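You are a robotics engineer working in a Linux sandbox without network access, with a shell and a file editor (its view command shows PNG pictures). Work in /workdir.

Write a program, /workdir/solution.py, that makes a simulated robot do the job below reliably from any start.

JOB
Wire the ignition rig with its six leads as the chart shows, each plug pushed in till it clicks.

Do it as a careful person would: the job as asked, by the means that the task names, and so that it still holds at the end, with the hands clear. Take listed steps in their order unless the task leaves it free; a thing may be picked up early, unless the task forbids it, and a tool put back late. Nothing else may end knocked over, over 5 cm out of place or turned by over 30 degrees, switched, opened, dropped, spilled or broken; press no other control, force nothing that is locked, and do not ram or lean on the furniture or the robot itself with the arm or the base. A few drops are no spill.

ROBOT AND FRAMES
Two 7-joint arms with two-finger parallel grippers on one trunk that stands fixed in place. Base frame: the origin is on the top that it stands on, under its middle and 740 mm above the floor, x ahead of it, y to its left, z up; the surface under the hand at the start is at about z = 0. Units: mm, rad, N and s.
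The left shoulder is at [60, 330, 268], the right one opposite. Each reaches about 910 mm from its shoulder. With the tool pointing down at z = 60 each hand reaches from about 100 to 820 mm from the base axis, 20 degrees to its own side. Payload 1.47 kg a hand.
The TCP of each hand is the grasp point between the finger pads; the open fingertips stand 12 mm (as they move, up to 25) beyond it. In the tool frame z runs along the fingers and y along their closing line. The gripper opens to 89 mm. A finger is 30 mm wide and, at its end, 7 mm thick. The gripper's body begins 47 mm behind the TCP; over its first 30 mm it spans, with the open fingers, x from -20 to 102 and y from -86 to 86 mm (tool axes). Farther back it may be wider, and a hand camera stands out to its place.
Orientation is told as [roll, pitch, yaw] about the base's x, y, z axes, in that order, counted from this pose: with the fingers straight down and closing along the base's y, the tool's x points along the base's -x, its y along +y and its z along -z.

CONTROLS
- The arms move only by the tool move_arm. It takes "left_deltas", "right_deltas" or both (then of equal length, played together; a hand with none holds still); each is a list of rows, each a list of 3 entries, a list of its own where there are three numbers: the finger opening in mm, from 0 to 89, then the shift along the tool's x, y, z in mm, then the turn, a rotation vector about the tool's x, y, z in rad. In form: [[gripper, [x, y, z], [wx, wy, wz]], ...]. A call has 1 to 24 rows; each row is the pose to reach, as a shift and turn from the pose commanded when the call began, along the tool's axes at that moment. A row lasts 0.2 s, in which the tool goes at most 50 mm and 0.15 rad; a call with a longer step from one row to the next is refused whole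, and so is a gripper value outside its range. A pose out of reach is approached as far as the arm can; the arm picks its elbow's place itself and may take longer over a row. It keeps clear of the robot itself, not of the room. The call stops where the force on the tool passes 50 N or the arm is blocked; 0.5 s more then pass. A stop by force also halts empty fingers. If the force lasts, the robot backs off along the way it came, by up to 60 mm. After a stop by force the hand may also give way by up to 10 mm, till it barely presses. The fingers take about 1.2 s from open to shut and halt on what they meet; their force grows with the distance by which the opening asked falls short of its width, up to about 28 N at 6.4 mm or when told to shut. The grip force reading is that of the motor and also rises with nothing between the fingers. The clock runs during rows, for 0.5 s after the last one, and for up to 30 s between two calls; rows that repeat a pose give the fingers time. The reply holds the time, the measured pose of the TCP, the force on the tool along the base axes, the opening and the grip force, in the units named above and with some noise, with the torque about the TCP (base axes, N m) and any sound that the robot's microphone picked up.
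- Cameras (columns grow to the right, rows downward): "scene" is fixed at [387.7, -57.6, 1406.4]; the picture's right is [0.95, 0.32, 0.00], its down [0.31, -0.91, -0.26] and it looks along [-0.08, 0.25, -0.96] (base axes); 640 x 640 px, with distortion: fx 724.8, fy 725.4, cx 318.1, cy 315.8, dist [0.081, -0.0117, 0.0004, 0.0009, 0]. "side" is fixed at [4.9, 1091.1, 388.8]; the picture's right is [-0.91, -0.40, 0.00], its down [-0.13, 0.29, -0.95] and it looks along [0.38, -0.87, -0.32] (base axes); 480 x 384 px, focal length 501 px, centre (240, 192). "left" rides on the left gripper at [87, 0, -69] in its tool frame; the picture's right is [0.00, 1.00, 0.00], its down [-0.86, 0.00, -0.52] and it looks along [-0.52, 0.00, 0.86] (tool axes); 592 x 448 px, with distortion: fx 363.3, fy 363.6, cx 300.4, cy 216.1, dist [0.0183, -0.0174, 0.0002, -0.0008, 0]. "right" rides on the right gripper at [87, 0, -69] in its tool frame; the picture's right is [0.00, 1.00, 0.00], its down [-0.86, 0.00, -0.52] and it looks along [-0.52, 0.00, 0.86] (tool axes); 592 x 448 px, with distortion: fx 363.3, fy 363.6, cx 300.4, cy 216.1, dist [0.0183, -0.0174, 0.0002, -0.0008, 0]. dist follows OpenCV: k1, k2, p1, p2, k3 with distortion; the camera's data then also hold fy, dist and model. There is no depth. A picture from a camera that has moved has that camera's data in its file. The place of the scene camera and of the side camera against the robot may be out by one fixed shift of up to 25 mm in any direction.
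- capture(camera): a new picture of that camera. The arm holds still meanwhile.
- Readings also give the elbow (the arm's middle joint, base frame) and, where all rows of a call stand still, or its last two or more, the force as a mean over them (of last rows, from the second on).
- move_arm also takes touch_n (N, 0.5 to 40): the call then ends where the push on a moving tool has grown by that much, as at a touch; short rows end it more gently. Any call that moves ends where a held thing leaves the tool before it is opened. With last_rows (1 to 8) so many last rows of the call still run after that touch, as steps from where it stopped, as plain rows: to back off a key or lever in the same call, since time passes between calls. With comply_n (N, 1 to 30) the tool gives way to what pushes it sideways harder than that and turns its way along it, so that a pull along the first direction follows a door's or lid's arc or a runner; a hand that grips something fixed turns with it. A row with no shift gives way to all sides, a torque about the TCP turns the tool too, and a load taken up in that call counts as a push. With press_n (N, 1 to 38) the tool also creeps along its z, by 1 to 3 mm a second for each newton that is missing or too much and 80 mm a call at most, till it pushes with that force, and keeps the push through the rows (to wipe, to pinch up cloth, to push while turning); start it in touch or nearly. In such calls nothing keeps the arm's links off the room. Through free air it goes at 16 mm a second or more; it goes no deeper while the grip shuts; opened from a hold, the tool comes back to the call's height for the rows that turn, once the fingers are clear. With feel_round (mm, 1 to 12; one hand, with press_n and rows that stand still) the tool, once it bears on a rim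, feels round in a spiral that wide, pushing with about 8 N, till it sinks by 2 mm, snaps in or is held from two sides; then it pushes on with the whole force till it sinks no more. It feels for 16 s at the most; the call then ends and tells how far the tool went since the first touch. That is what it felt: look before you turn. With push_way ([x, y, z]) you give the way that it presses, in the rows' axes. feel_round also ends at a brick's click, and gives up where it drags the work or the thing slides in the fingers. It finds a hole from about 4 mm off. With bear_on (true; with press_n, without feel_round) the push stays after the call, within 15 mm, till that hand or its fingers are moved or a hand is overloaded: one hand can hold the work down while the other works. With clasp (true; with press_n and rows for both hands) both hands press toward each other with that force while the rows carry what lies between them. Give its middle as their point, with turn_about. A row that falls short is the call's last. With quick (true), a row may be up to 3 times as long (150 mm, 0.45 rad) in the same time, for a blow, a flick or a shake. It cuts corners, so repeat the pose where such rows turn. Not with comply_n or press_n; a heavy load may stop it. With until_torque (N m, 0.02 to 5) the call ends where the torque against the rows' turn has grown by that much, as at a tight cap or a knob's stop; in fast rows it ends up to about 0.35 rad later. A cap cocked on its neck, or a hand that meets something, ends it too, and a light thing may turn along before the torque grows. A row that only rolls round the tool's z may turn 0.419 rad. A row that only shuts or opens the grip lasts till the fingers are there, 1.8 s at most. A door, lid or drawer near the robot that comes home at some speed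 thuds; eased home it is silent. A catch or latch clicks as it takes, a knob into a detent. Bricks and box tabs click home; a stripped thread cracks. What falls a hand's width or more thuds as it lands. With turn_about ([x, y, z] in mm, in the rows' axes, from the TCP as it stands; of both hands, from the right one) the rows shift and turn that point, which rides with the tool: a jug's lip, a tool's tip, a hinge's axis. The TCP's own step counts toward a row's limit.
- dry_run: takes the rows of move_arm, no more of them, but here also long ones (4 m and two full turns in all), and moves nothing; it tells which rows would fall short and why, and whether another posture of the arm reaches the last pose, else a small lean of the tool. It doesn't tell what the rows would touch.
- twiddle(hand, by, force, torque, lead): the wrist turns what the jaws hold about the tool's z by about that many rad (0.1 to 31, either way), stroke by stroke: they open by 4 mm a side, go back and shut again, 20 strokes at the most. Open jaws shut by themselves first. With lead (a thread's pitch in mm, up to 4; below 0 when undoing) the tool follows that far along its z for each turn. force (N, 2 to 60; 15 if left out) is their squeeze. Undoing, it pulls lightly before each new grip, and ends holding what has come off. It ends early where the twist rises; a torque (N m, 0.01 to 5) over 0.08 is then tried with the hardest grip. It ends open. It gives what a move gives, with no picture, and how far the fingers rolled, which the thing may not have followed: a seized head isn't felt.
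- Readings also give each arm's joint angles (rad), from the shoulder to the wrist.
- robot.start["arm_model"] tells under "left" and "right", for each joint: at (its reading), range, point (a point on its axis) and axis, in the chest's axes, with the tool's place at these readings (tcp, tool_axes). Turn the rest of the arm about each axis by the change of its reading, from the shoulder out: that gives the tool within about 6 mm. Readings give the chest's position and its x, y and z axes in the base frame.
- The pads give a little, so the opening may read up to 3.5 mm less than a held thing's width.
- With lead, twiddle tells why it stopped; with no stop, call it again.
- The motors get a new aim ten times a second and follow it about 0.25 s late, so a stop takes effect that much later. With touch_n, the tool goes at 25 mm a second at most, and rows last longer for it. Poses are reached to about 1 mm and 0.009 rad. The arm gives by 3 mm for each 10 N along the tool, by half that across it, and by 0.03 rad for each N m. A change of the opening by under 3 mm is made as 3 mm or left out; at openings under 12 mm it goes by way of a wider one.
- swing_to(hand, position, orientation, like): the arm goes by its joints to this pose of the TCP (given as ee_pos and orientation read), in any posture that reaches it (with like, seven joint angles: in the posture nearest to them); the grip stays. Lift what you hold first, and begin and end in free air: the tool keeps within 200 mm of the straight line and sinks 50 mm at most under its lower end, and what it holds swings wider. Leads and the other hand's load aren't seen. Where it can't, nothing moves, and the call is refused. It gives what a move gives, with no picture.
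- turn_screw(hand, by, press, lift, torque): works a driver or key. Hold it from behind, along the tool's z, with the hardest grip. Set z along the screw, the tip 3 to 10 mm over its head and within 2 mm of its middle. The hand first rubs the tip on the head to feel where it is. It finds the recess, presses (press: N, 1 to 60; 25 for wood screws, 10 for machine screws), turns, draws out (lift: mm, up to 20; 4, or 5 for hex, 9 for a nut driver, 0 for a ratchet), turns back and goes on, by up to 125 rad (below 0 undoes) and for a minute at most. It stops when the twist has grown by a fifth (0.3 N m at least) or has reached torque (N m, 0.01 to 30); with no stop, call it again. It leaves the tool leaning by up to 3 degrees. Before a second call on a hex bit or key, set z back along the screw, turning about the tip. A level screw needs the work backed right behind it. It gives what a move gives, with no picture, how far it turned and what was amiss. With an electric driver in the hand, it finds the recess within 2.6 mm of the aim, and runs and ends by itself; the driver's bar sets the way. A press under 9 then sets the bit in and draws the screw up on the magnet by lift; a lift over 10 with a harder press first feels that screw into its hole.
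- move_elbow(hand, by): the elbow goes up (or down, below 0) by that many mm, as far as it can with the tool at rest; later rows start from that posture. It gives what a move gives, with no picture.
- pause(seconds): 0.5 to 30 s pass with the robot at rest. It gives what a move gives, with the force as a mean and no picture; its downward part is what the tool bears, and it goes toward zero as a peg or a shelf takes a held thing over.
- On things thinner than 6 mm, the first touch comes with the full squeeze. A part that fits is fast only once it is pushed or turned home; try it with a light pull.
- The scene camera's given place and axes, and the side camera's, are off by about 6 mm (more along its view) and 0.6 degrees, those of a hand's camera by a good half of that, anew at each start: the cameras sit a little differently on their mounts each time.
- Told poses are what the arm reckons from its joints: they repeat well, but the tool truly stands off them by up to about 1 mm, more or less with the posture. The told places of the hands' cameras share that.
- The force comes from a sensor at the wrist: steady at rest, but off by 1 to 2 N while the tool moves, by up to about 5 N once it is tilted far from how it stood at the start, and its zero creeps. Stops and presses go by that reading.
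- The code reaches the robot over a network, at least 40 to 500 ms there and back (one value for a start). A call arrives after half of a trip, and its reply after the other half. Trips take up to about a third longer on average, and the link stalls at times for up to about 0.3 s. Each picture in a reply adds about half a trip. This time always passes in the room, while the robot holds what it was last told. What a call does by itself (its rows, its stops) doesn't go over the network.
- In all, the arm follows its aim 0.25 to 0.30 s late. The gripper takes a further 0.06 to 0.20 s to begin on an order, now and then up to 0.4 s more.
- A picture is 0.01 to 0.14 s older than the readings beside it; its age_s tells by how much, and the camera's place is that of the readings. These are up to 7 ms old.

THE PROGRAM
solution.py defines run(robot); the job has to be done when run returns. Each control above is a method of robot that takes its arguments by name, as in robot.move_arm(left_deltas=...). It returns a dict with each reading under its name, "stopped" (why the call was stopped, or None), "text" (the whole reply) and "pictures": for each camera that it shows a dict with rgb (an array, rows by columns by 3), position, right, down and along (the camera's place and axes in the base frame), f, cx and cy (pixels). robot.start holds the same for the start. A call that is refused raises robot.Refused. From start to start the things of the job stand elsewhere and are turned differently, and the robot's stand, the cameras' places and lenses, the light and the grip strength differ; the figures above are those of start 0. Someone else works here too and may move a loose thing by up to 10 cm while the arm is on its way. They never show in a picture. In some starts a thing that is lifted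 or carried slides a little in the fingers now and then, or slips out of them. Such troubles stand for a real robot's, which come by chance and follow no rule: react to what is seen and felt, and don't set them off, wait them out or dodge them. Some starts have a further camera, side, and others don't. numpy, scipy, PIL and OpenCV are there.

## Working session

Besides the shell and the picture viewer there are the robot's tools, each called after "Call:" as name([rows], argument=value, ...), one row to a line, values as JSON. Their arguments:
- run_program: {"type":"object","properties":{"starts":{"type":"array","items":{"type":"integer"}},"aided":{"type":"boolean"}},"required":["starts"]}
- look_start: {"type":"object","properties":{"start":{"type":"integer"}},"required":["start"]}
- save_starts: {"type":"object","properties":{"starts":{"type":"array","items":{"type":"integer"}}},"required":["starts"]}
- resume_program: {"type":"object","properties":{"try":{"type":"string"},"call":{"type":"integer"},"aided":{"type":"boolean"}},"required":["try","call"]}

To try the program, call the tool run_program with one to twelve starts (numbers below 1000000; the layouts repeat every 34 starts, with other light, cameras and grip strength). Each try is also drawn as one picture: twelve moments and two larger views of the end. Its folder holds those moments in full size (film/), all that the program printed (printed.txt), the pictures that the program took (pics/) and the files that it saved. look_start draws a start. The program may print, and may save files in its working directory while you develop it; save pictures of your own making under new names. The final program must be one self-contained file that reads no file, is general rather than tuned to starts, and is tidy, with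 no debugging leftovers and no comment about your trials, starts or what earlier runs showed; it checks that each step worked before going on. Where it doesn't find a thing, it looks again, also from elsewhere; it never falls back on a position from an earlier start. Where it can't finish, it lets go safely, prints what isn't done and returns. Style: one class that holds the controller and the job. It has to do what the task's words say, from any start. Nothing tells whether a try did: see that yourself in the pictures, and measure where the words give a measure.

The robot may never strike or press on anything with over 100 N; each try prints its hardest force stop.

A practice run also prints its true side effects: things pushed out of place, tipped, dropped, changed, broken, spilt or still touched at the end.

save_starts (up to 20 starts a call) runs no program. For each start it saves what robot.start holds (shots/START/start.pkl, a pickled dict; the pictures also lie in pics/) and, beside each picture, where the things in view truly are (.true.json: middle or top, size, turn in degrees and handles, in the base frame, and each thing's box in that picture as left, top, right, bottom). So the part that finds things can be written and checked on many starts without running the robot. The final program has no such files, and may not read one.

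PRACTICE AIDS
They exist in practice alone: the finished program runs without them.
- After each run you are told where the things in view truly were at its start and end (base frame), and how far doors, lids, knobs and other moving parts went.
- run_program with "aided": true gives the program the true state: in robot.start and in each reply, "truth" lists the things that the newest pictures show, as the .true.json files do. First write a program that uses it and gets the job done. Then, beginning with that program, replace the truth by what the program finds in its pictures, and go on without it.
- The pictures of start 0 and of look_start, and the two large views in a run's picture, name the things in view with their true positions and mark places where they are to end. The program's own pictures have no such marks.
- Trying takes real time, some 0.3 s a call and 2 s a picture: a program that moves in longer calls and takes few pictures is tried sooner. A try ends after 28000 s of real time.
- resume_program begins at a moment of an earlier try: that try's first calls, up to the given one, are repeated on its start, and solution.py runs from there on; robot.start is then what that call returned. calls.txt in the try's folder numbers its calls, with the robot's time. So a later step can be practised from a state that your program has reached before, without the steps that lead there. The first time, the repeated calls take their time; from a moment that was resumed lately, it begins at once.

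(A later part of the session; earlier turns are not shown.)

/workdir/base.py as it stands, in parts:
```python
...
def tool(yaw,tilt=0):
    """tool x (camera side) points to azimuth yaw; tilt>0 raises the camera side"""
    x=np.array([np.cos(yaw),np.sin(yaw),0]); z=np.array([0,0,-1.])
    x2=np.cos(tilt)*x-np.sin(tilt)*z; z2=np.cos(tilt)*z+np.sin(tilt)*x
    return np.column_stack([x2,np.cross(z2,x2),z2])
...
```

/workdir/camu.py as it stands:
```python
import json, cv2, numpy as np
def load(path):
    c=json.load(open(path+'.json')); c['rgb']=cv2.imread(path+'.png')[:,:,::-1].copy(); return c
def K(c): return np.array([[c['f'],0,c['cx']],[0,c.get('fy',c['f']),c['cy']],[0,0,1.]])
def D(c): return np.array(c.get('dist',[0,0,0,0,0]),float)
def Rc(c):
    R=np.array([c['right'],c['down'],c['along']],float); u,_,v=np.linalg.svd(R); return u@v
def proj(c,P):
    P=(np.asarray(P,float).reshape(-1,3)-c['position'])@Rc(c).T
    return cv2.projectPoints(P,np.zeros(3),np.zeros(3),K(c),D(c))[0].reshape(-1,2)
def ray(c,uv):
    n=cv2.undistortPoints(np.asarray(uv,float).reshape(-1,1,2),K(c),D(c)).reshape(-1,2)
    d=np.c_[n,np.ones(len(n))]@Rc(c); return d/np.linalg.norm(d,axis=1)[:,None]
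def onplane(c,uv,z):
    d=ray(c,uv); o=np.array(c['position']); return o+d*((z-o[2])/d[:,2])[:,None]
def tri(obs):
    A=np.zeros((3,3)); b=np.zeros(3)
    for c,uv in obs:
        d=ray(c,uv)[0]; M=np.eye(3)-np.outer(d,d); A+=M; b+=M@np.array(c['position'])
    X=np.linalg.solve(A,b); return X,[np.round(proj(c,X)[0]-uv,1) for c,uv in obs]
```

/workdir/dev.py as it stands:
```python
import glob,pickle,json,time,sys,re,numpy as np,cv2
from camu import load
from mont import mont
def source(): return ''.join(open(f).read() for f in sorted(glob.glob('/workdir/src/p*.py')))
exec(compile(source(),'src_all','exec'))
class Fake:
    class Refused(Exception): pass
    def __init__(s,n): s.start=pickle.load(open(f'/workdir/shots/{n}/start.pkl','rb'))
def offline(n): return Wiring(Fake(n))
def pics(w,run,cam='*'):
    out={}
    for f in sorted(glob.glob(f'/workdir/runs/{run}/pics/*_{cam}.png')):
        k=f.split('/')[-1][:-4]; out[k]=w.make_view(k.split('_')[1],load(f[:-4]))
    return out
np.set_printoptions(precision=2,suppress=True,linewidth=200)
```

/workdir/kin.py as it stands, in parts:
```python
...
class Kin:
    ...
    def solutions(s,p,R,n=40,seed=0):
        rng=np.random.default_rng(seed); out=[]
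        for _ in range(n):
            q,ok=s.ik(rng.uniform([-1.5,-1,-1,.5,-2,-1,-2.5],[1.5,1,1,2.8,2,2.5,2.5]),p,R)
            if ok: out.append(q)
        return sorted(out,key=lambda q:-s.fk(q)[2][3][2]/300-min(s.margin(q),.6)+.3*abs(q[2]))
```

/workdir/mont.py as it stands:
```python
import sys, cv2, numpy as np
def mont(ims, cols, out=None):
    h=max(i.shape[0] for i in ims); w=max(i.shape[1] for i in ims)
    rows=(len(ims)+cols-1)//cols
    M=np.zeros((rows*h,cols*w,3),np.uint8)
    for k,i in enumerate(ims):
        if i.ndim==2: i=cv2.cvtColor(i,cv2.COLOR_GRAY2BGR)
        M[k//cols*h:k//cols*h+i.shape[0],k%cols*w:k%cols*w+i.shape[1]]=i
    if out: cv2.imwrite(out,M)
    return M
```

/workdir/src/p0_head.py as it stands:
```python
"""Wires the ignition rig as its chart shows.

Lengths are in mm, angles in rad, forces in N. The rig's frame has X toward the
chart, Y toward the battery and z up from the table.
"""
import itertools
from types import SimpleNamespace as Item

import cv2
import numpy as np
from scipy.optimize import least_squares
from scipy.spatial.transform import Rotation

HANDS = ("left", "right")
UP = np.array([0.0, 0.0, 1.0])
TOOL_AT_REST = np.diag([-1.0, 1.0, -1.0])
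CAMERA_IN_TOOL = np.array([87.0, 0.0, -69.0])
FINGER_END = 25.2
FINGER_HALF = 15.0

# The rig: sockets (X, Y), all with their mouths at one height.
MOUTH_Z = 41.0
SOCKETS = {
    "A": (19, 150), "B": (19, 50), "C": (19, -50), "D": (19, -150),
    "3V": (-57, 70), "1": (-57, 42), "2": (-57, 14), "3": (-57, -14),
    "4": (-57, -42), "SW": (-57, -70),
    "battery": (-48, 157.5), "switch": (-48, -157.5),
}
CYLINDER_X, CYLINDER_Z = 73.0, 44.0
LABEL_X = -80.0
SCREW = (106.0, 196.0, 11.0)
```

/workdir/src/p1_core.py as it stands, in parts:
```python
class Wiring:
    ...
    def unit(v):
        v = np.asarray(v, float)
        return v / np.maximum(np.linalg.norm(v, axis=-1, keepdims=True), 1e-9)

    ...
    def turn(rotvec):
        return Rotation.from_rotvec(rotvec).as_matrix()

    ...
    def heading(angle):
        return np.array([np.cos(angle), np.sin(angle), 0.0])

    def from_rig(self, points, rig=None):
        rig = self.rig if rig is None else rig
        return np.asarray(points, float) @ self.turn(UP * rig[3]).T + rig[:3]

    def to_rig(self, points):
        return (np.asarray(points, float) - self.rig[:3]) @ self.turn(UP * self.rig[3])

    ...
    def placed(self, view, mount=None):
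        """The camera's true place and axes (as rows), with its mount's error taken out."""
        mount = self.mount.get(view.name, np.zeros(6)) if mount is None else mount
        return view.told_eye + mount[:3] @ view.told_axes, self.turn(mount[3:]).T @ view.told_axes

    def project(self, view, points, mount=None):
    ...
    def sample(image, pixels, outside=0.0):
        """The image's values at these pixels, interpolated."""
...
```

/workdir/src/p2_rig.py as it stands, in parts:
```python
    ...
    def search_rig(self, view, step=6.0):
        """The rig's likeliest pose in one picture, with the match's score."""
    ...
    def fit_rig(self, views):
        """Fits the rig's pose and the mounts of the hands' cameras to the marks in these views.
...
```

View /workdir/v/a.png

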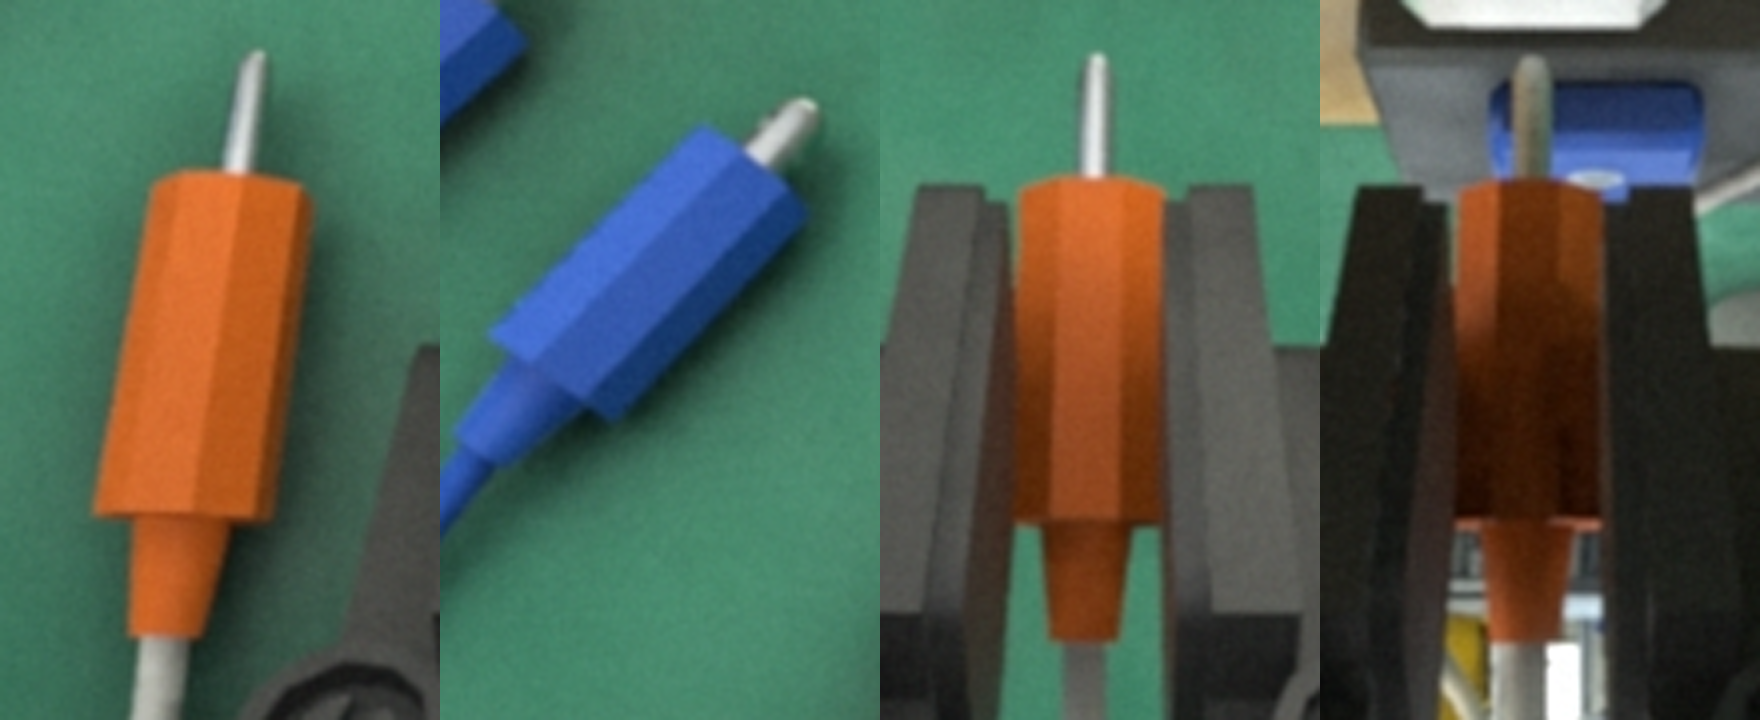

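```bash
cd /workdir/src; cat >> p0_head.py <<'E'
# A plug, along its axis from the front face of its body toward the pin.
PLUG_RADIUS, BODY_LENGTH, BOOT_END = 6.5, 28.0, 37.0
PIN_LENGTH = {"orange": 14.0, "red": 9.0, "blue": 9.0}
CORD_LENGTH = 350.0


E
cat > p3_plugs.py <<'E'
    # ----------------------------------------------------------- the plugs

    def colour_maps(self, view, colour):
        """Where the picture has this colour, how strongly, and where nothing can be told."""
        if colour in view.maps:
            return view.maps[colour]
        r, g, b = np.moveaxis(cv2.GaussianBlur(view.rgb, (0, 0), 0.7), -1, 0)
        hue = (g - b) / np.maximum(r - b, 1)
        if colour == "blue":
            mask = (b - r > 0.42 * b + 6) & (b - g > 0.22 * b + 4)
            strength = view.rgb[..., 2] - 0.5 * view.rgb[..., 0] - 0.5 * view.rgb[..., 1]
        else:
            mask = (r - g > 0.3 * r + 4) & ((hue > 0.18) & (hue < 0.56) if colour == "orange" else abs(hue) < 0.18)
            strength = view.rgb[..., 0] - view.rgb[..., 1]
        known = np.ones(mask.shape, np.uint8)
        if view.name in HANDS:
            known[self.finger_zone(view) & (np.maximum(g, b) < 95) & (abs(r - g) < 14) & (abs(b - g) < 14)] = 0
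        if colour != "orange":
            x, y = SOCKETS["battery" if colour == "red" else "switch"]
            corners = list(itertools.product((x - 14.5, x + 14.5), (y - 14.5, y + 14.5), (26, MOUTH_Z + 0.5)))
            cv2.fillConvexPoly(known, cv2.convexHull(np.int32(self.project(view, self.from_rig(corners)).round())), 0)
        solid = cv2.morphologyEx(np.uint8(mask), cv2.MORPH_CLOSE, np.ones((3, 3), np.uint8))
        view.maps[colour] = Item(mask=np.float32(mask), strength=strength, known=np.float32(known),
                                 depth=cv2.distanceTransform(solid, cv2.DIST_L2, 5))
        return view.maps[colour]

    @staticmethod
    def finger_zone(view):
        zone = np.zeros(view.rgb.shape[:2], bool)
        zone[int(view.centre[1] + 0.11 * view.focal[1]):] = True
        return zone

    def across(self, axis):
        """Two unit vectors square to an axis; the first is level."""
        side = np.cross(UP, axis)
        side = self.unit(side if np.linalg.norm(side) > 0.02 else np.cross([1, 0, 0], axis))
        return side, np.cross(axis, side)

    @staticmethod
    def plug_parts(faceted):
        """The corners of a plug's body and of its boot, as (along, side, up)."""
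        def ring(along, radius, count):
            angle = (np.arange(count) + 0.5) * 2 * np.pi / count
            return np.c_[np.full(count, along), radius * np.cos(angle), radius * np.sin(angle)]

        radius, count = (PLUG_RADIUS / np.cos(np.pi / 8), 8) if faceted else (6.9, 16)
        return (np.r_[ring(0, radius, count), ring(-BODY_LENGTH, radius, count)],
                np.r_[ring(-BODY_LENGTH, 4.0, 16), ring(-BOOT_END, 3.0, 16)])

    def outline_edges(self, view, colour, front, frame, faceted, reach):
        """Pairs points of a plug's outline with the colour edges near them in the picture.

        Returns the points in the plug's frame, their normals, the edges' pixels and the
        number of points that were looked for."""
        maps = self.colour_maps(view, colour)
        points, normals, hulls = [], [], []
        for corners in self.plug_parts(faceted):
            pixels = self.project(view, front + corners @ frame)
            order = cv2.convexHull(np.float32(pixels), returnPoints=False).ravel()
            for i, j in zip(order, np.roll(order, -1)):
                step = pixels[j] - pixels[i]
                normal = self.unit([step[1], -step[0]])
                normal *= np.sign(normal @ (pixels[i] - pixels.mean(0)))
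                count = int(round(np.linalg.norm(step) / 2))
                for t in (np.arange(count) + 0.5) / max(count, 1):
                    point = corners[i] + t * (corners[j] - corners[i])
                    if not hulls or cv2.pointPolygonTest(hulls[0], tuple(pixels[i] + t * step), True) < -2:
                        points.append(point)
                        normals.append(normal)
            hulls.append(np.float32(pixels[order]))
        if not points:
            return np.zeros((0, 3)), np.zeros((0, 2)), np.zeros((0, 2)), 0
        points, normals = np.array(points), np.array(normals)
        pixels = self.project(view, front + points @ frame)
        offsets = np.arange(-reach - 2, reach + 2.01, 0.5)
        lines = pixels[:, None] + offsets[:, None] * normals[:, None]
        strength, mask = self.sample(maps.strength, lines), self.sample(maps.mask, lines)
        drop = (strength[:, 2:-6] - strength[:, 6:-2]) * (mask[:, :-8] > 0.5) * (mask[:, 8:] < 0.5)
        best = np.argmax(drop, axis=1)
        window = np.take_along_axis(strength, best[:, None] + np.arange(9), axis=1)
        slope = np.maximum(-np.diff(window, axis=1), 0) ** 2
        offset = offsets[best] + (slope @ (np.arange(8) + 0.5)) * 0.5 / np.maximum(slope.sum(1), 1e-6)
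        visible = self.sample(maps.known, pixels - 1.5 * normals) > 0.5
        good = (drop.max(1) > 10) & visible
        return points[good], normals[good], (pixels + offset[:, None] * normals)[good], int(visible.sum())

    def fit_plug(self, views, colour, front, axis, side=None, trust=(8.0, 0.5)):
        """Fits a plug's outline to the pictures, from a guess that is good to about trust (mm, rad).

        With side (the normal of a flat that is known) the eight flats are modelled, else a cylinder."""
        first = self.across(axis)[0] if side is None else self.unit(side - (side @ axis) * axis)
        guess = np.array([axis, first, np.cross(axis, first)])
        middle = front - axis * BODY_LENGTH / 2
        weights = np.r_[np.full(3, 1 / trust[0]), np.full(2, 1 / trust[1]), 3.0]

        def pose(x):
            frame = guess @ self.turn(x[3:5] @ guess[1:]).T
            return middle + x[:3] + frame[0] * BODY_LENGTH / 2, frame

        def misses(x):
            place, frame = pose(x)
            errors = [((self.project(view, place + points @ frame) - pixels) * normals).sum(1) + x[5]
                      for view, (points, normals, pixels, _) in zip(views, edges)]
            return np.concatenate(errors + [x * weights])

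        x = np.zeros(6)
        for reach in (5, 3, 1.5):
            edges = [self.outline_edges(view, colour, *pose(x), side is not None, reach) for view in views]
            for _ in range(4):
                errors = misses(x)
                slopes = np.stack([(misses(x + step) - errors) / 1e-3 for step in np.eye(6) * 1e-3], 1)
                weight = np.r_[1 / (1 + (errors[:-6] / (0.35 * reach)) ** 2), np.ones(6)]
                x = x - np.linalg.solve(slopes.T @ (slopes * weight[:, None]), slopes.T @ (errors * weight))
        close = abs(misses(x)[:-6]) < 1.0
        hits = [part.sum() for part in np.split(close, np.cumsum([len(e[0]) for e in edges])[:-1])]
        shares = sorted((hit / e[3] for hit, e in zip(hits, edges) if e[3] >= 15), reverse=True)
        place, frame = pose(x)
        return Item(colour=colour, front=place, axis=frame[0], views=len(shares),
                    support=float(np.mean(shares[:max(2, len(shares) - 1)])) if shares else 0.0)

    def plug_guesses(self, views, colour, seed):
        """The likeliest (front, axis) of a plug that has this point inside its body."""
        axes = np.array([np.cos(pitch) * self.heading(angle) - np.sin(pitch) * UP
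                         for pitch in np.radians([-50, -25, 0, 20, 40, 60, 75, 88])
                         for angle in np.linspace(0, 2 * np.pi, max(1, int(26 * np.cos(pitch))), endpoint=False)])
        shifts = np.arange(5.0, 24, 3)
        fronts = (seed + shifts[:, None, None] * axes).reshape(-1, 3)
        axes = np.tile(axes, (len(shifts), 1))
        along, radius = np.array([-2.5, -7, -14, -21, -26, -33]), np.array([2.5, 5.5, 5.5, 5.5, 3.5, 2.7])
        score = np.zeros(len(axes))
        for view in views:
            maps, sight = self.colour_maps(view, colour), seed - self.placed(view)[0]
            scale = view.focal[0] / np.linalg.norm(sight)
            pixels = self.project(view, fronts[:, None] + along[:, None] * axes[:, None])
            inside = np.minimum(self.sample(maps.depth, pixels) / (radius * scale), 1).mean(1)
            side = self.unit(np.cross(axes, sight))
            ahead = np.cross(self.unit(sight), side)
            bulge = 7 * abs(axes @ self.unit(sight))[:, None]
            rim = [fronts + s * axes + sign * 9.5 * side for s in (-4, -14, -24) for sign in (-1, 1)]
            rim += [fronts + (bulge + 3) * ahead + sign * 3 * side for sign in (-1, 0, 1)]
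            rim += [fronts - BODY_LENGTH * axes - (bulge + 4) * ahead + sign * 6 * side for sign in (-1, 1)]
            outside = self.sample(maps.mask * maps.known, self.project(view, np.stack(rim, 1))).mean(1)
            score += inside - outside
        lowest = np.minimum(fronts[:, 2], fronts[:, 2] - BODY_LENGTH * axes[:, 2])
        score -= 0.1 * np.maximum(4 - lowest, 0)
        guesses = []
        for i in np.argsort(-score)[:200]:
            if len(guesses) < 3 and score[i] > score.max() - 0.5 and all(axes[i] @ axis < 0.8 for _, axis in guesses):
                guesses.append((fronts[i], axes[i]))
        return guesses

    def plug_seeds(self, views, colour):
        """Points that lie well inside this colour in two pictures or more, the best first."""
        heights = np.r_[6.5:170:3.0]
        points = []
        for view in views:
            maps, eye = self.colour_maps(view, colour), self.placed(view)[0]
            depth = maps.depth * maps.known
            ridge = (depth >= cv2.dilate(depth, np.ones((3, 3))) - 0.5) & (depth > 2.8 * view.focal[0] / eye[2])
            pixels = np.argwhere(ridge)[:, ::-1]
            if len(pixels):
                pixels = pixels[np.unique(pixels // 4, axis=0, return_index=True)[1]]
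                rays = self.rays(view, pixels)
                rays = rays[rays[:, 2] < -0.3]
                points.append((eye + rays[:, None] * ((heights - eye[2]) / rays[:, 2:])[..., None]).reshape(-1, 3))
        if not points:
            return np.zeros((0, 3))
        points = np.concatenate(points)
        points = points[(abs(self.to_rig(points)[:, :2]) < (560, 640)).all(1)]
        votes, score = np.zeros(len(points)), -points[:, 2] / 600
        for view in views:
            maps, pixels = self.colour_maps(view, colour), self.project(view, points)
            size = self.sample(maps.depth, pixels) * np.linalg.norm(points - self.placed(view)[0], axis=1) / view.focal[0]
            known = self.sample(maps.known, pixels) > 0.5
            votes += known & (size > 3)
            score += np.where(known, np.minimum(size / 6.5, 1) - 0.4, 0)
        keep = (votes >= 2) & (score > 0.25)
        return points[keep][np.argsort(-score[keep])]

    def find_plugs(self, views, colour):
        """All plugs of this colour that two or more of the pictures show."""
        seeds, plugs = self.plug_seeds(views, colour), []
        for _ in range(14):
            if not len(seeds):
                break
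            seed = seeds[0]
            fits = [self.fit_plug(views, colour, *guess) for guess in self.plug_guesses(views, colour, seed)]
            fits = [fit for fit in fits if fit.views >= 2 and fit.support > 0.5 and self.middle(fit)[2] > 2
                    and all(np.linalg.norm(self.middle(fit) - self.middle(other)) > 10 for other in plugs)]
            spent = np.linalg.norm(seeds - seed, axis=1) < 8
            if fits:
                plugs.append(max(fits, key=lambda fit: fit.support))
                covered = sum(self.covers(view, plugs[-1], seeds).astype(int) for view in views)
                spent |= covered >= 2
            seeds = seeds[~spent]
        return plugs

    def covers(self, view, plug, points):
        """Which of the points lie on the plug as this view sees them."""
        ends = self.project(view, [plug.front, plug.front - plug.axis * BOOT_END])
        span, offset = ends[1] - ends[0], self.project(view, points) - ends[0]
        miss = offset - np.clip(offset @ span / max(span @ span, 1e-6), 0, 1)[:, None] * span
        return np.linalg.norm(miss, axis=1) < 6 * view.focal[0] / np.linalg.norm(plug.front - self.placed(view)[0])

    @staticmethod
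    def middle(plug):
        return plug.front - plug.axis * BODY_LENGTH / 2

E
cd ..; cat > t_plug.py <<'E'
from dev import *
def centre(p): return p.front+p.axis*(PIN_LENGTH[p.colour]-BOOT_END)/2
for s in (5,16,31,10):
    w=offline(s); P=pics(w,f'006_start{s}'); V=[v for k,v in P.items() if v.name in HANDS and not k.startswith('000')]
    w.rig=w.search_rig(V[0])[1]; w.fit_rig(V)
    T=[t for f in glob.glob(f'shots/{s}/pics/*.true.json') for t in json.load(open(f))['things'] if 'plug' in t['name']]
    for VV in (V[5:8],V[9:12],V[:2]+V[4:5]):
      for c in ('orange','red','blue'):
        t=time.time(); F=w.find_plugs(VV,c); t=time.time()-t
        for p in F:
            d=min((centre(p)-x['centre'] for x in T),key=np.linalg.norm)
            print(s,c,centre(p).round(1),d.round(1),'pitch %.1f'%np.degrees(np.arcsin(-p.axis[2])),p.views,round(p.support,2),round(t,1))
E
python3 t_plug.py
```

```text
5 red [428.8 388.6   5.5] [-0.2 -1.4 -1.5] pitch 1.1 3 0.9 0.2
5 red [400.3 419.7   5.8] [ 0.3 -1.3 -1.2] pitch 1.2 3 0.89 0.2
5 red [410.  439.1  61.5] [10.  18.1 54.5] pitch 3.3 3 0.67 0.2
5 orange [187.9 -72.1   8.1] [-0.1 -0.1  1.1] pitch -1.7 3 0.93 0.3
5 orange [274.1 -98.3   7.7] [-0.9 -0.3  0.7] pitch -2.6 3 0.93 0.3
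5 orange [ 298.6 -132.5    7.3] [-0.4 -0.5  0.3] pitch -1.4 3 0.94 0.3
5 orange [225.7 -94.9   8.2] [-0.3  0.1  1.2] pitch -0.5 3 0.93 0.3
5 orange [231.6 -75.2  63.2] [ 5.6 19.8 56.2] pitch 24.8 3 0.5 0.3
5 orange [303.3 -93.6  63. ] [28.3  4.4 56. ] pitch -2.2 3 0.69 0.3
5 blue [185.8 138.    7.3] [ -2.2 210.    0.3] pitch 2.4 2 0.87 0.3
5 blue [152.8 159.6  10. ] [-35.2 231.6   3. ] pitch -5.1 2 0.81 0.3
5 orange [187.  -72.2   7.1] [-1.  -0.2  0.1] pitch 2.4 2 0.95 0.2
5 red [400.6 422.2   4.4] [ 0.6  1.2 -2.6] pitch -4.3 2 0.88 0.1
5 red [429.1 390.4   5.6] [ 0.1  0.4 -1.4] pitch 1.1 2 0.87 0.1
5 blue [149.9 161.1   6.6] [-38.1 233.1  -0.4] pitch -0.8 3 0.86 0.1
5 blue [185.2 138.2   6.7] [ -2.8 210.2  -0.3] pitch -1.6 3 0.88 0.1
16 blue [ 530.7 -445.8    6.6] [-79.3 -85.8  -0.4] pitch -8.2 2 0.82 0.6
16 blue [ 506.  -479.3    5.8] [-104.  -119.3   -1.2] pitch 1.1 2 0.88 0.6
16 blue [ 509.  -487.7   14.9] [-101.  -127.7    7.9] pitch -59.0 2 0.52 0.6
16 orange [282.  104.3   8.5] [-0.   0.3  1.5] pitch -3.0 3 0.91 0.5
16 orange [304.9 139.4   8.4] [-0.1  0.4  1.4] pitch -2.5 3 0.9 0.5
16 orange [237.5  35.    8.9] [0.5 1.  1.9] pitch -3.2 3 0.91 0.5
16 orange [261.3  67.7   9. ] [0.3 0.7 2. ] pitch -3.3 3 0.92 0.5
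16 orange [294.9  68.   67.3] [33.9  1.  60.3] pitch -19.2 3 0.55 0.5
16 orange [271.5  41.3  62.2] [ 10.5 -25.7  55.2] pitch -11.5 3 0.68 0.5
16 orange [309.3  99.   63.6] [27.3 -5.  56.6] pitch -1.7 3 0.67 0.5
16 red [144.8  13.1   8.5] [-0.2  1.1  1.5] pitch -1.1 3 0.86 0.4
16 red [160.2  46.6   8.7] [0.2 1.6 1.7] pitch -0.9 3 0.85 0.4
16 red [185.1  24.8  55.9] [ 25.1 -20.2  48.9] pitch 0.2 3 0.59 0.4
16 orange [260.8  67.9   8.2] [-0.2  0.9  1.2] pitch -2.9 2 0.91 0.5
16 orange [237.1  35.    8.3] [0.1 1.  1.3] pitch -2.6 2 0.9 0.5
16 orange [287.2  18.6  69.5] [ 50.2 -15.4  62.5] pitch -12.8 2 0.51 0.5
16 orange [273.4 -17.6  80.9] [ 36.4 -51.6  73.9] pitch 74.9 2 0.53 0.5
16 red [142.3  16.6   5.7] [-2.7  4.6 -1.3] pitch 0.1 2 0.81 0.3
16 red [160.1  46.4   8.7] [0.1 1.4 1.7] pitch 0.5 2 0.9 0.3
16 red [197.  -36.1  73.5] [ 52.  -48.1  66.5] pitch 15.3 2 0.51 0.3
16 blue [ 505.9 -480.7    6.4] [-104.1 -120.7   -0.6] pitch 2.0 2 0.73 0.4
16 blue [ 498.7 -468.1   16. ] [-111.3 -108.1    9. ] pitch 56.8 2 0.56 0.4
31 orange [405.2 510.7   7.8] [0.2 0.7 0.8] pitch 3.2 3 0.9 0.3
31 orange [446.9 516.    7.9] [-0.1  1.   0.9] pitch 2.5 3 0.89 0.3
31 orange [371.2 521.8   7.6] [0.2 0.8 0.6] pitch 2.7 3 0.94 0.3
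31 orange [329.2 520.6   7.5] [0.2 0.6 0.5] pitch 2.6 3 0.92 0.3
31 red [189.2 511.3   7.1] [0.2 0.3 0.1] pitch 1.6 3 0.9 0.1
31 red [230.9 511.    6.8] [-0.1  1.  -0.2] pitch 2.6 3 0.92 0.1
31 orange [332.2 -31.7   9.2] [0.2 1.3 2.2] pitch -2.1 3 0.93 0.2
31 orange [294.7 -13.2   8.9] [0.7 0.8 1.9] pitch -1.1 3 0.94 0.2
31 blue [200.1 -23.8   8.2] [-93.9  -9.8   1.2] pitch 2.7 3 0.9 0.1
31 blue [158.6 -32.5   8.3] [-135.4  -18.5    1.3] pitch 3.3 3 0.86 0.1
31 orange [371.3 521.4   7.7] [0.3 0.4 0.7] pitch -2.4 2 0.9 0.2
31 orange [329.3 -38.    7.4] [-2.7 -5.   0.4] pitch 1.9 2 0.88 0.2
31 orange [329.3 520.6   7.4] [0.3 0.6 0.4] pitch -3.2 2 0.88 0.2
31 orange [294.1 -14.1   7.7] [ 0.1 -0.1  0.7] pitch -2.8 2 0.88 0.2
31 red [189.3 511.6   7.1] [0.3 0.6 0.1] pitch -1.9 2 0.85 0.1
31 red [230.5 513.1   5.6] [-0.5  3.1 -1.4] pitch -0.6 2 0.83 0.1
31 blue [158.1 -33.    8.4] [-135.9  -19.     1.4] pitch -5.5 2 0.81 0.2
31 blue [199.4 -24.4   7.7] [-94.6 -10.4   0.7] pitch 1.8 2 0.84 0.2
10 orange [ 317.3 -176.8    6.3] [ 0.3 -0.8 -0.7] pitch -2.1 3 0.91 0.4
10 orange [ 296.3 -140.2    6.5] [ 0.3 -0.2 -0.5] pitch -1.6 3 0.91 0.4
10 orange [169.   29.8   6.4] [-0.  -0.2 -0.6] pitch -1.7 3 0.91 0.4
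10 orange [195.2  -3.2   6.5] [ 0.2 -0.2 -0.5] pitch -1.5 3 0.92 0.4
10 orange [214.4  11.   60.2] [19.4 14.  53.2] pitch -17.9 3 0.57 0.4
10 orange [ 322.  -128.5   61.5] [26.  11.5 54.5] pitch 0.5 3 0.58 0.4
10 blue [142.9  84.9   7.6] [-26.1  54.9   0.6] pitch -0.6 3 0.82 0.7
10 blue [137.5 126.8   6.7] [-31.5  96.8  -0.3] pitch -0.9 2 0.82 0.7
10 blue [145.1 124.9  14.6] [-23.9  94.9   7.6] pitch 69.8 2 0.52 0.7
10 orange [195.3  -3.8   6.1] [ 0.3 -0.8 -0.9] pitch -0.9 2 0.74 0.1
10 blue [137.1 126.5   5.8] [-31.9  96.5  -1.2] pitch -0.3 3 0.86 0.4
10 blue [142.7  85.6   7. ] [-26.3  55.6  -0. ] pitch -0.6 2 0.87 0.4
10 blue [175.8 126.9  54.3] [ 6.8 96.9 47.3] pitch 25.5 3 0.54 0.4
10 blue [146.3 129.9  15.7] [-22.7  99.9   8.7] pitch 76.5 3 0.65 0.4
```

```bash
cd /workdir; cat > t_dim.py <<'E'
from dev import *
data=[]
for s,run in ((5,'006_start5'),(16,'006_start16'),(31,'006_start31'),(10,'006_start10'),(0,'003_start0')):
    w=offline(s); P=pics(w,run); V=[v for k,v in P.items() if v.name in HANDS and not k.startswith('000')]
    w.rig=w.search_rig(V[0])[1]; w.fit_rig(V)
    for VV in ((V[5:8],V[9:12]) if s else (V[-3:],)):
      for c in ('orange','red','blue'):
        for p in w.find_plugs(VV,c):
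            if p.support>.8 and p.views==3:
                f=np.array([p.axis,*w.across(p.axis)])
                data.append((w,VV,p,f,[w.outline_edges(v,c,p.front,f,False,2) for v in VV]))
for col in ('orange','red','blue'):
  D=[d for d in data if d[2].colour==col]
  def res(x):
    L,B,r0,r1,r2,bias=x[:6]; out=[]
    for k,(w,VV,p,f,E) in enumerate(D):
        y=x[6+5*k:11+5*k]; fr=f@w.turn(y[3:5]@f[1:]).T
        for v,(pt,n,px,_) in zip(VV,E):
            rad=np.hypot(pt[:,1],pt[:,2]); boot=rad<4.5; q=pt.copy()
            t=(-pt[:,0]-BODY_LENGTH)/(BOOT_END-BODY_LENGTH)
            q[:,0]=np.where(boot,-L-t*(B-L),pt[:,0]*L/BODY_LENGTH); q[:,1:]*=np.where(boot,(r1+t*(r2-r1))/(4-t),r0/6.9)[:,None]
            out.append(((w.project(v,p.front+y[:3]+q@fr)-px)*n).sum(1)+bias)
    return np.concatenate(out+[[bias*30]])
  s=least_squares(res,np.r_[28,37,6.9,4,3,0,np.zeros(5*len(D))],loss='soft_l1',f_scale=.3)
  print(col,len(D),s.x[:6],np.median(abs(s.fun)))
  print([round(np.degrees(np.arcsin(-(f@w.turn(y[3:5]@f[1:]).T)[0,2])),1) for (w,_,p,f,_),y in zip(D,s.x[6:].reshape(-1,5))])
E
python3 t_dim.py
```

```text
orange 22 [27.93 36.53  7.    4.06  2.82  0.03] 0.18757907137783536
[np.float64(-1.2), np.float64(-1.5), np.float64(-0.4), np.float64(0.1), np.float64(-2.0), np.float64(-1.2), np.float64(-1.9), np.float64(-2.0), np.float64(4.1), np.float64(3.6), np.float64(2.1), np.float64(2.0), np.float64(-1.2), np.float64(-1.4), np.float64(-1.1), np.float64(-0.4), np.float64(-0.3), np.float64(-0.2), np.float64(-0.3), np.float64(1.0), np.float64(1.6), np.float64(0.6)]
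red 7 [28.04 37.26  6.9   4.02  2.73 -0.  ] 0.12880684609337972
[np.float64(1.7), np.float64(1.4), np.float64(-1.6), np.float64(-0.6), np.float64(1.5), np.float64(2.5), np.float64(1.0)]
blue 3 [27.68 37.17  6.87  4.18  2.47 -0.  ] 0.15995986893500128
[np.float64(2.9), np.float64(4.5), np.float64(0.8)]
```

```bash
cd /workdir; sed -i 's/6.5, 28.0, 37.0/6.5, 28.0, 36.8/' src/p0_head.py; sed -i 's/ring(-BOOT_END, 3.0, 16)/ring(-BOOT_END, 2.75, 16)/' src/p3_plugs.py; python3 - <<'E'
from dev import *
from kin import Kin
import base
for s,h,sg,qs in ((5,'right',1,[0.353, 0.003, -0.073, 1.695, -0.033, 1.44, -1.785]),(16,'left',-1,[0.202, -0.073, -0.002, 1.918, -0.063, 1.306, -1.613])):
    st=Fake(s).start; q0=np.array(st[h+'_joint angles']); q1=Kin(st,h).solutions(np.array([225,-616*sg,330.]),base.tool(-sg*1.0))[0]
    print(q0,q1,(qs-q0)/(q1-q0))
# chart and mast views
w=offline(31); P=pics(w,'006_start31'); print(list(P))
ims=[cv2.imread(f'runs/006_start31/pics/{k}.png') for k in P if 'left' in k][9:10]+[cv2.imread(f'runs/006_start5/pics/{k}.png') for k in pics(w,'006_start5') if 'left' in k][9:10]
ims+=[cv2.imread(f'shots/{s}/pics/000_scene.png')[y:y+448,x:x+592] for s,x,y in ((3,40,0),(6,0,0),(33,0,0),(15,0,190))]
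mont(ims,3,'v/a.png')
E
```

```text
[ 0.58  0.19  0.15  1.51 -0.03  1.45 -2.41] [-0.92 -0.51 -0.09  2.22 -0.05  1.43  0.  ] [0.15 0.26 0.91 0.26 0.35 0.42 0.26]
[ 0.47  0.14  0.22  1.76 -0.03  1.25 -2.44] [-0.93 -0.51 -0.09  2.22 -0.05  1.43  0.  ] [0.19 0.33 0.71 0.35 2.32 0.32 0.34]
['000_left', '000_right', '000_scene', '000_side', '005_left', '007_left', '010_left', '012_left', '015_left', '017_left', '020_left', '022_left', '025_left', '030_right', '032_right', '035_right', '037_right']
```

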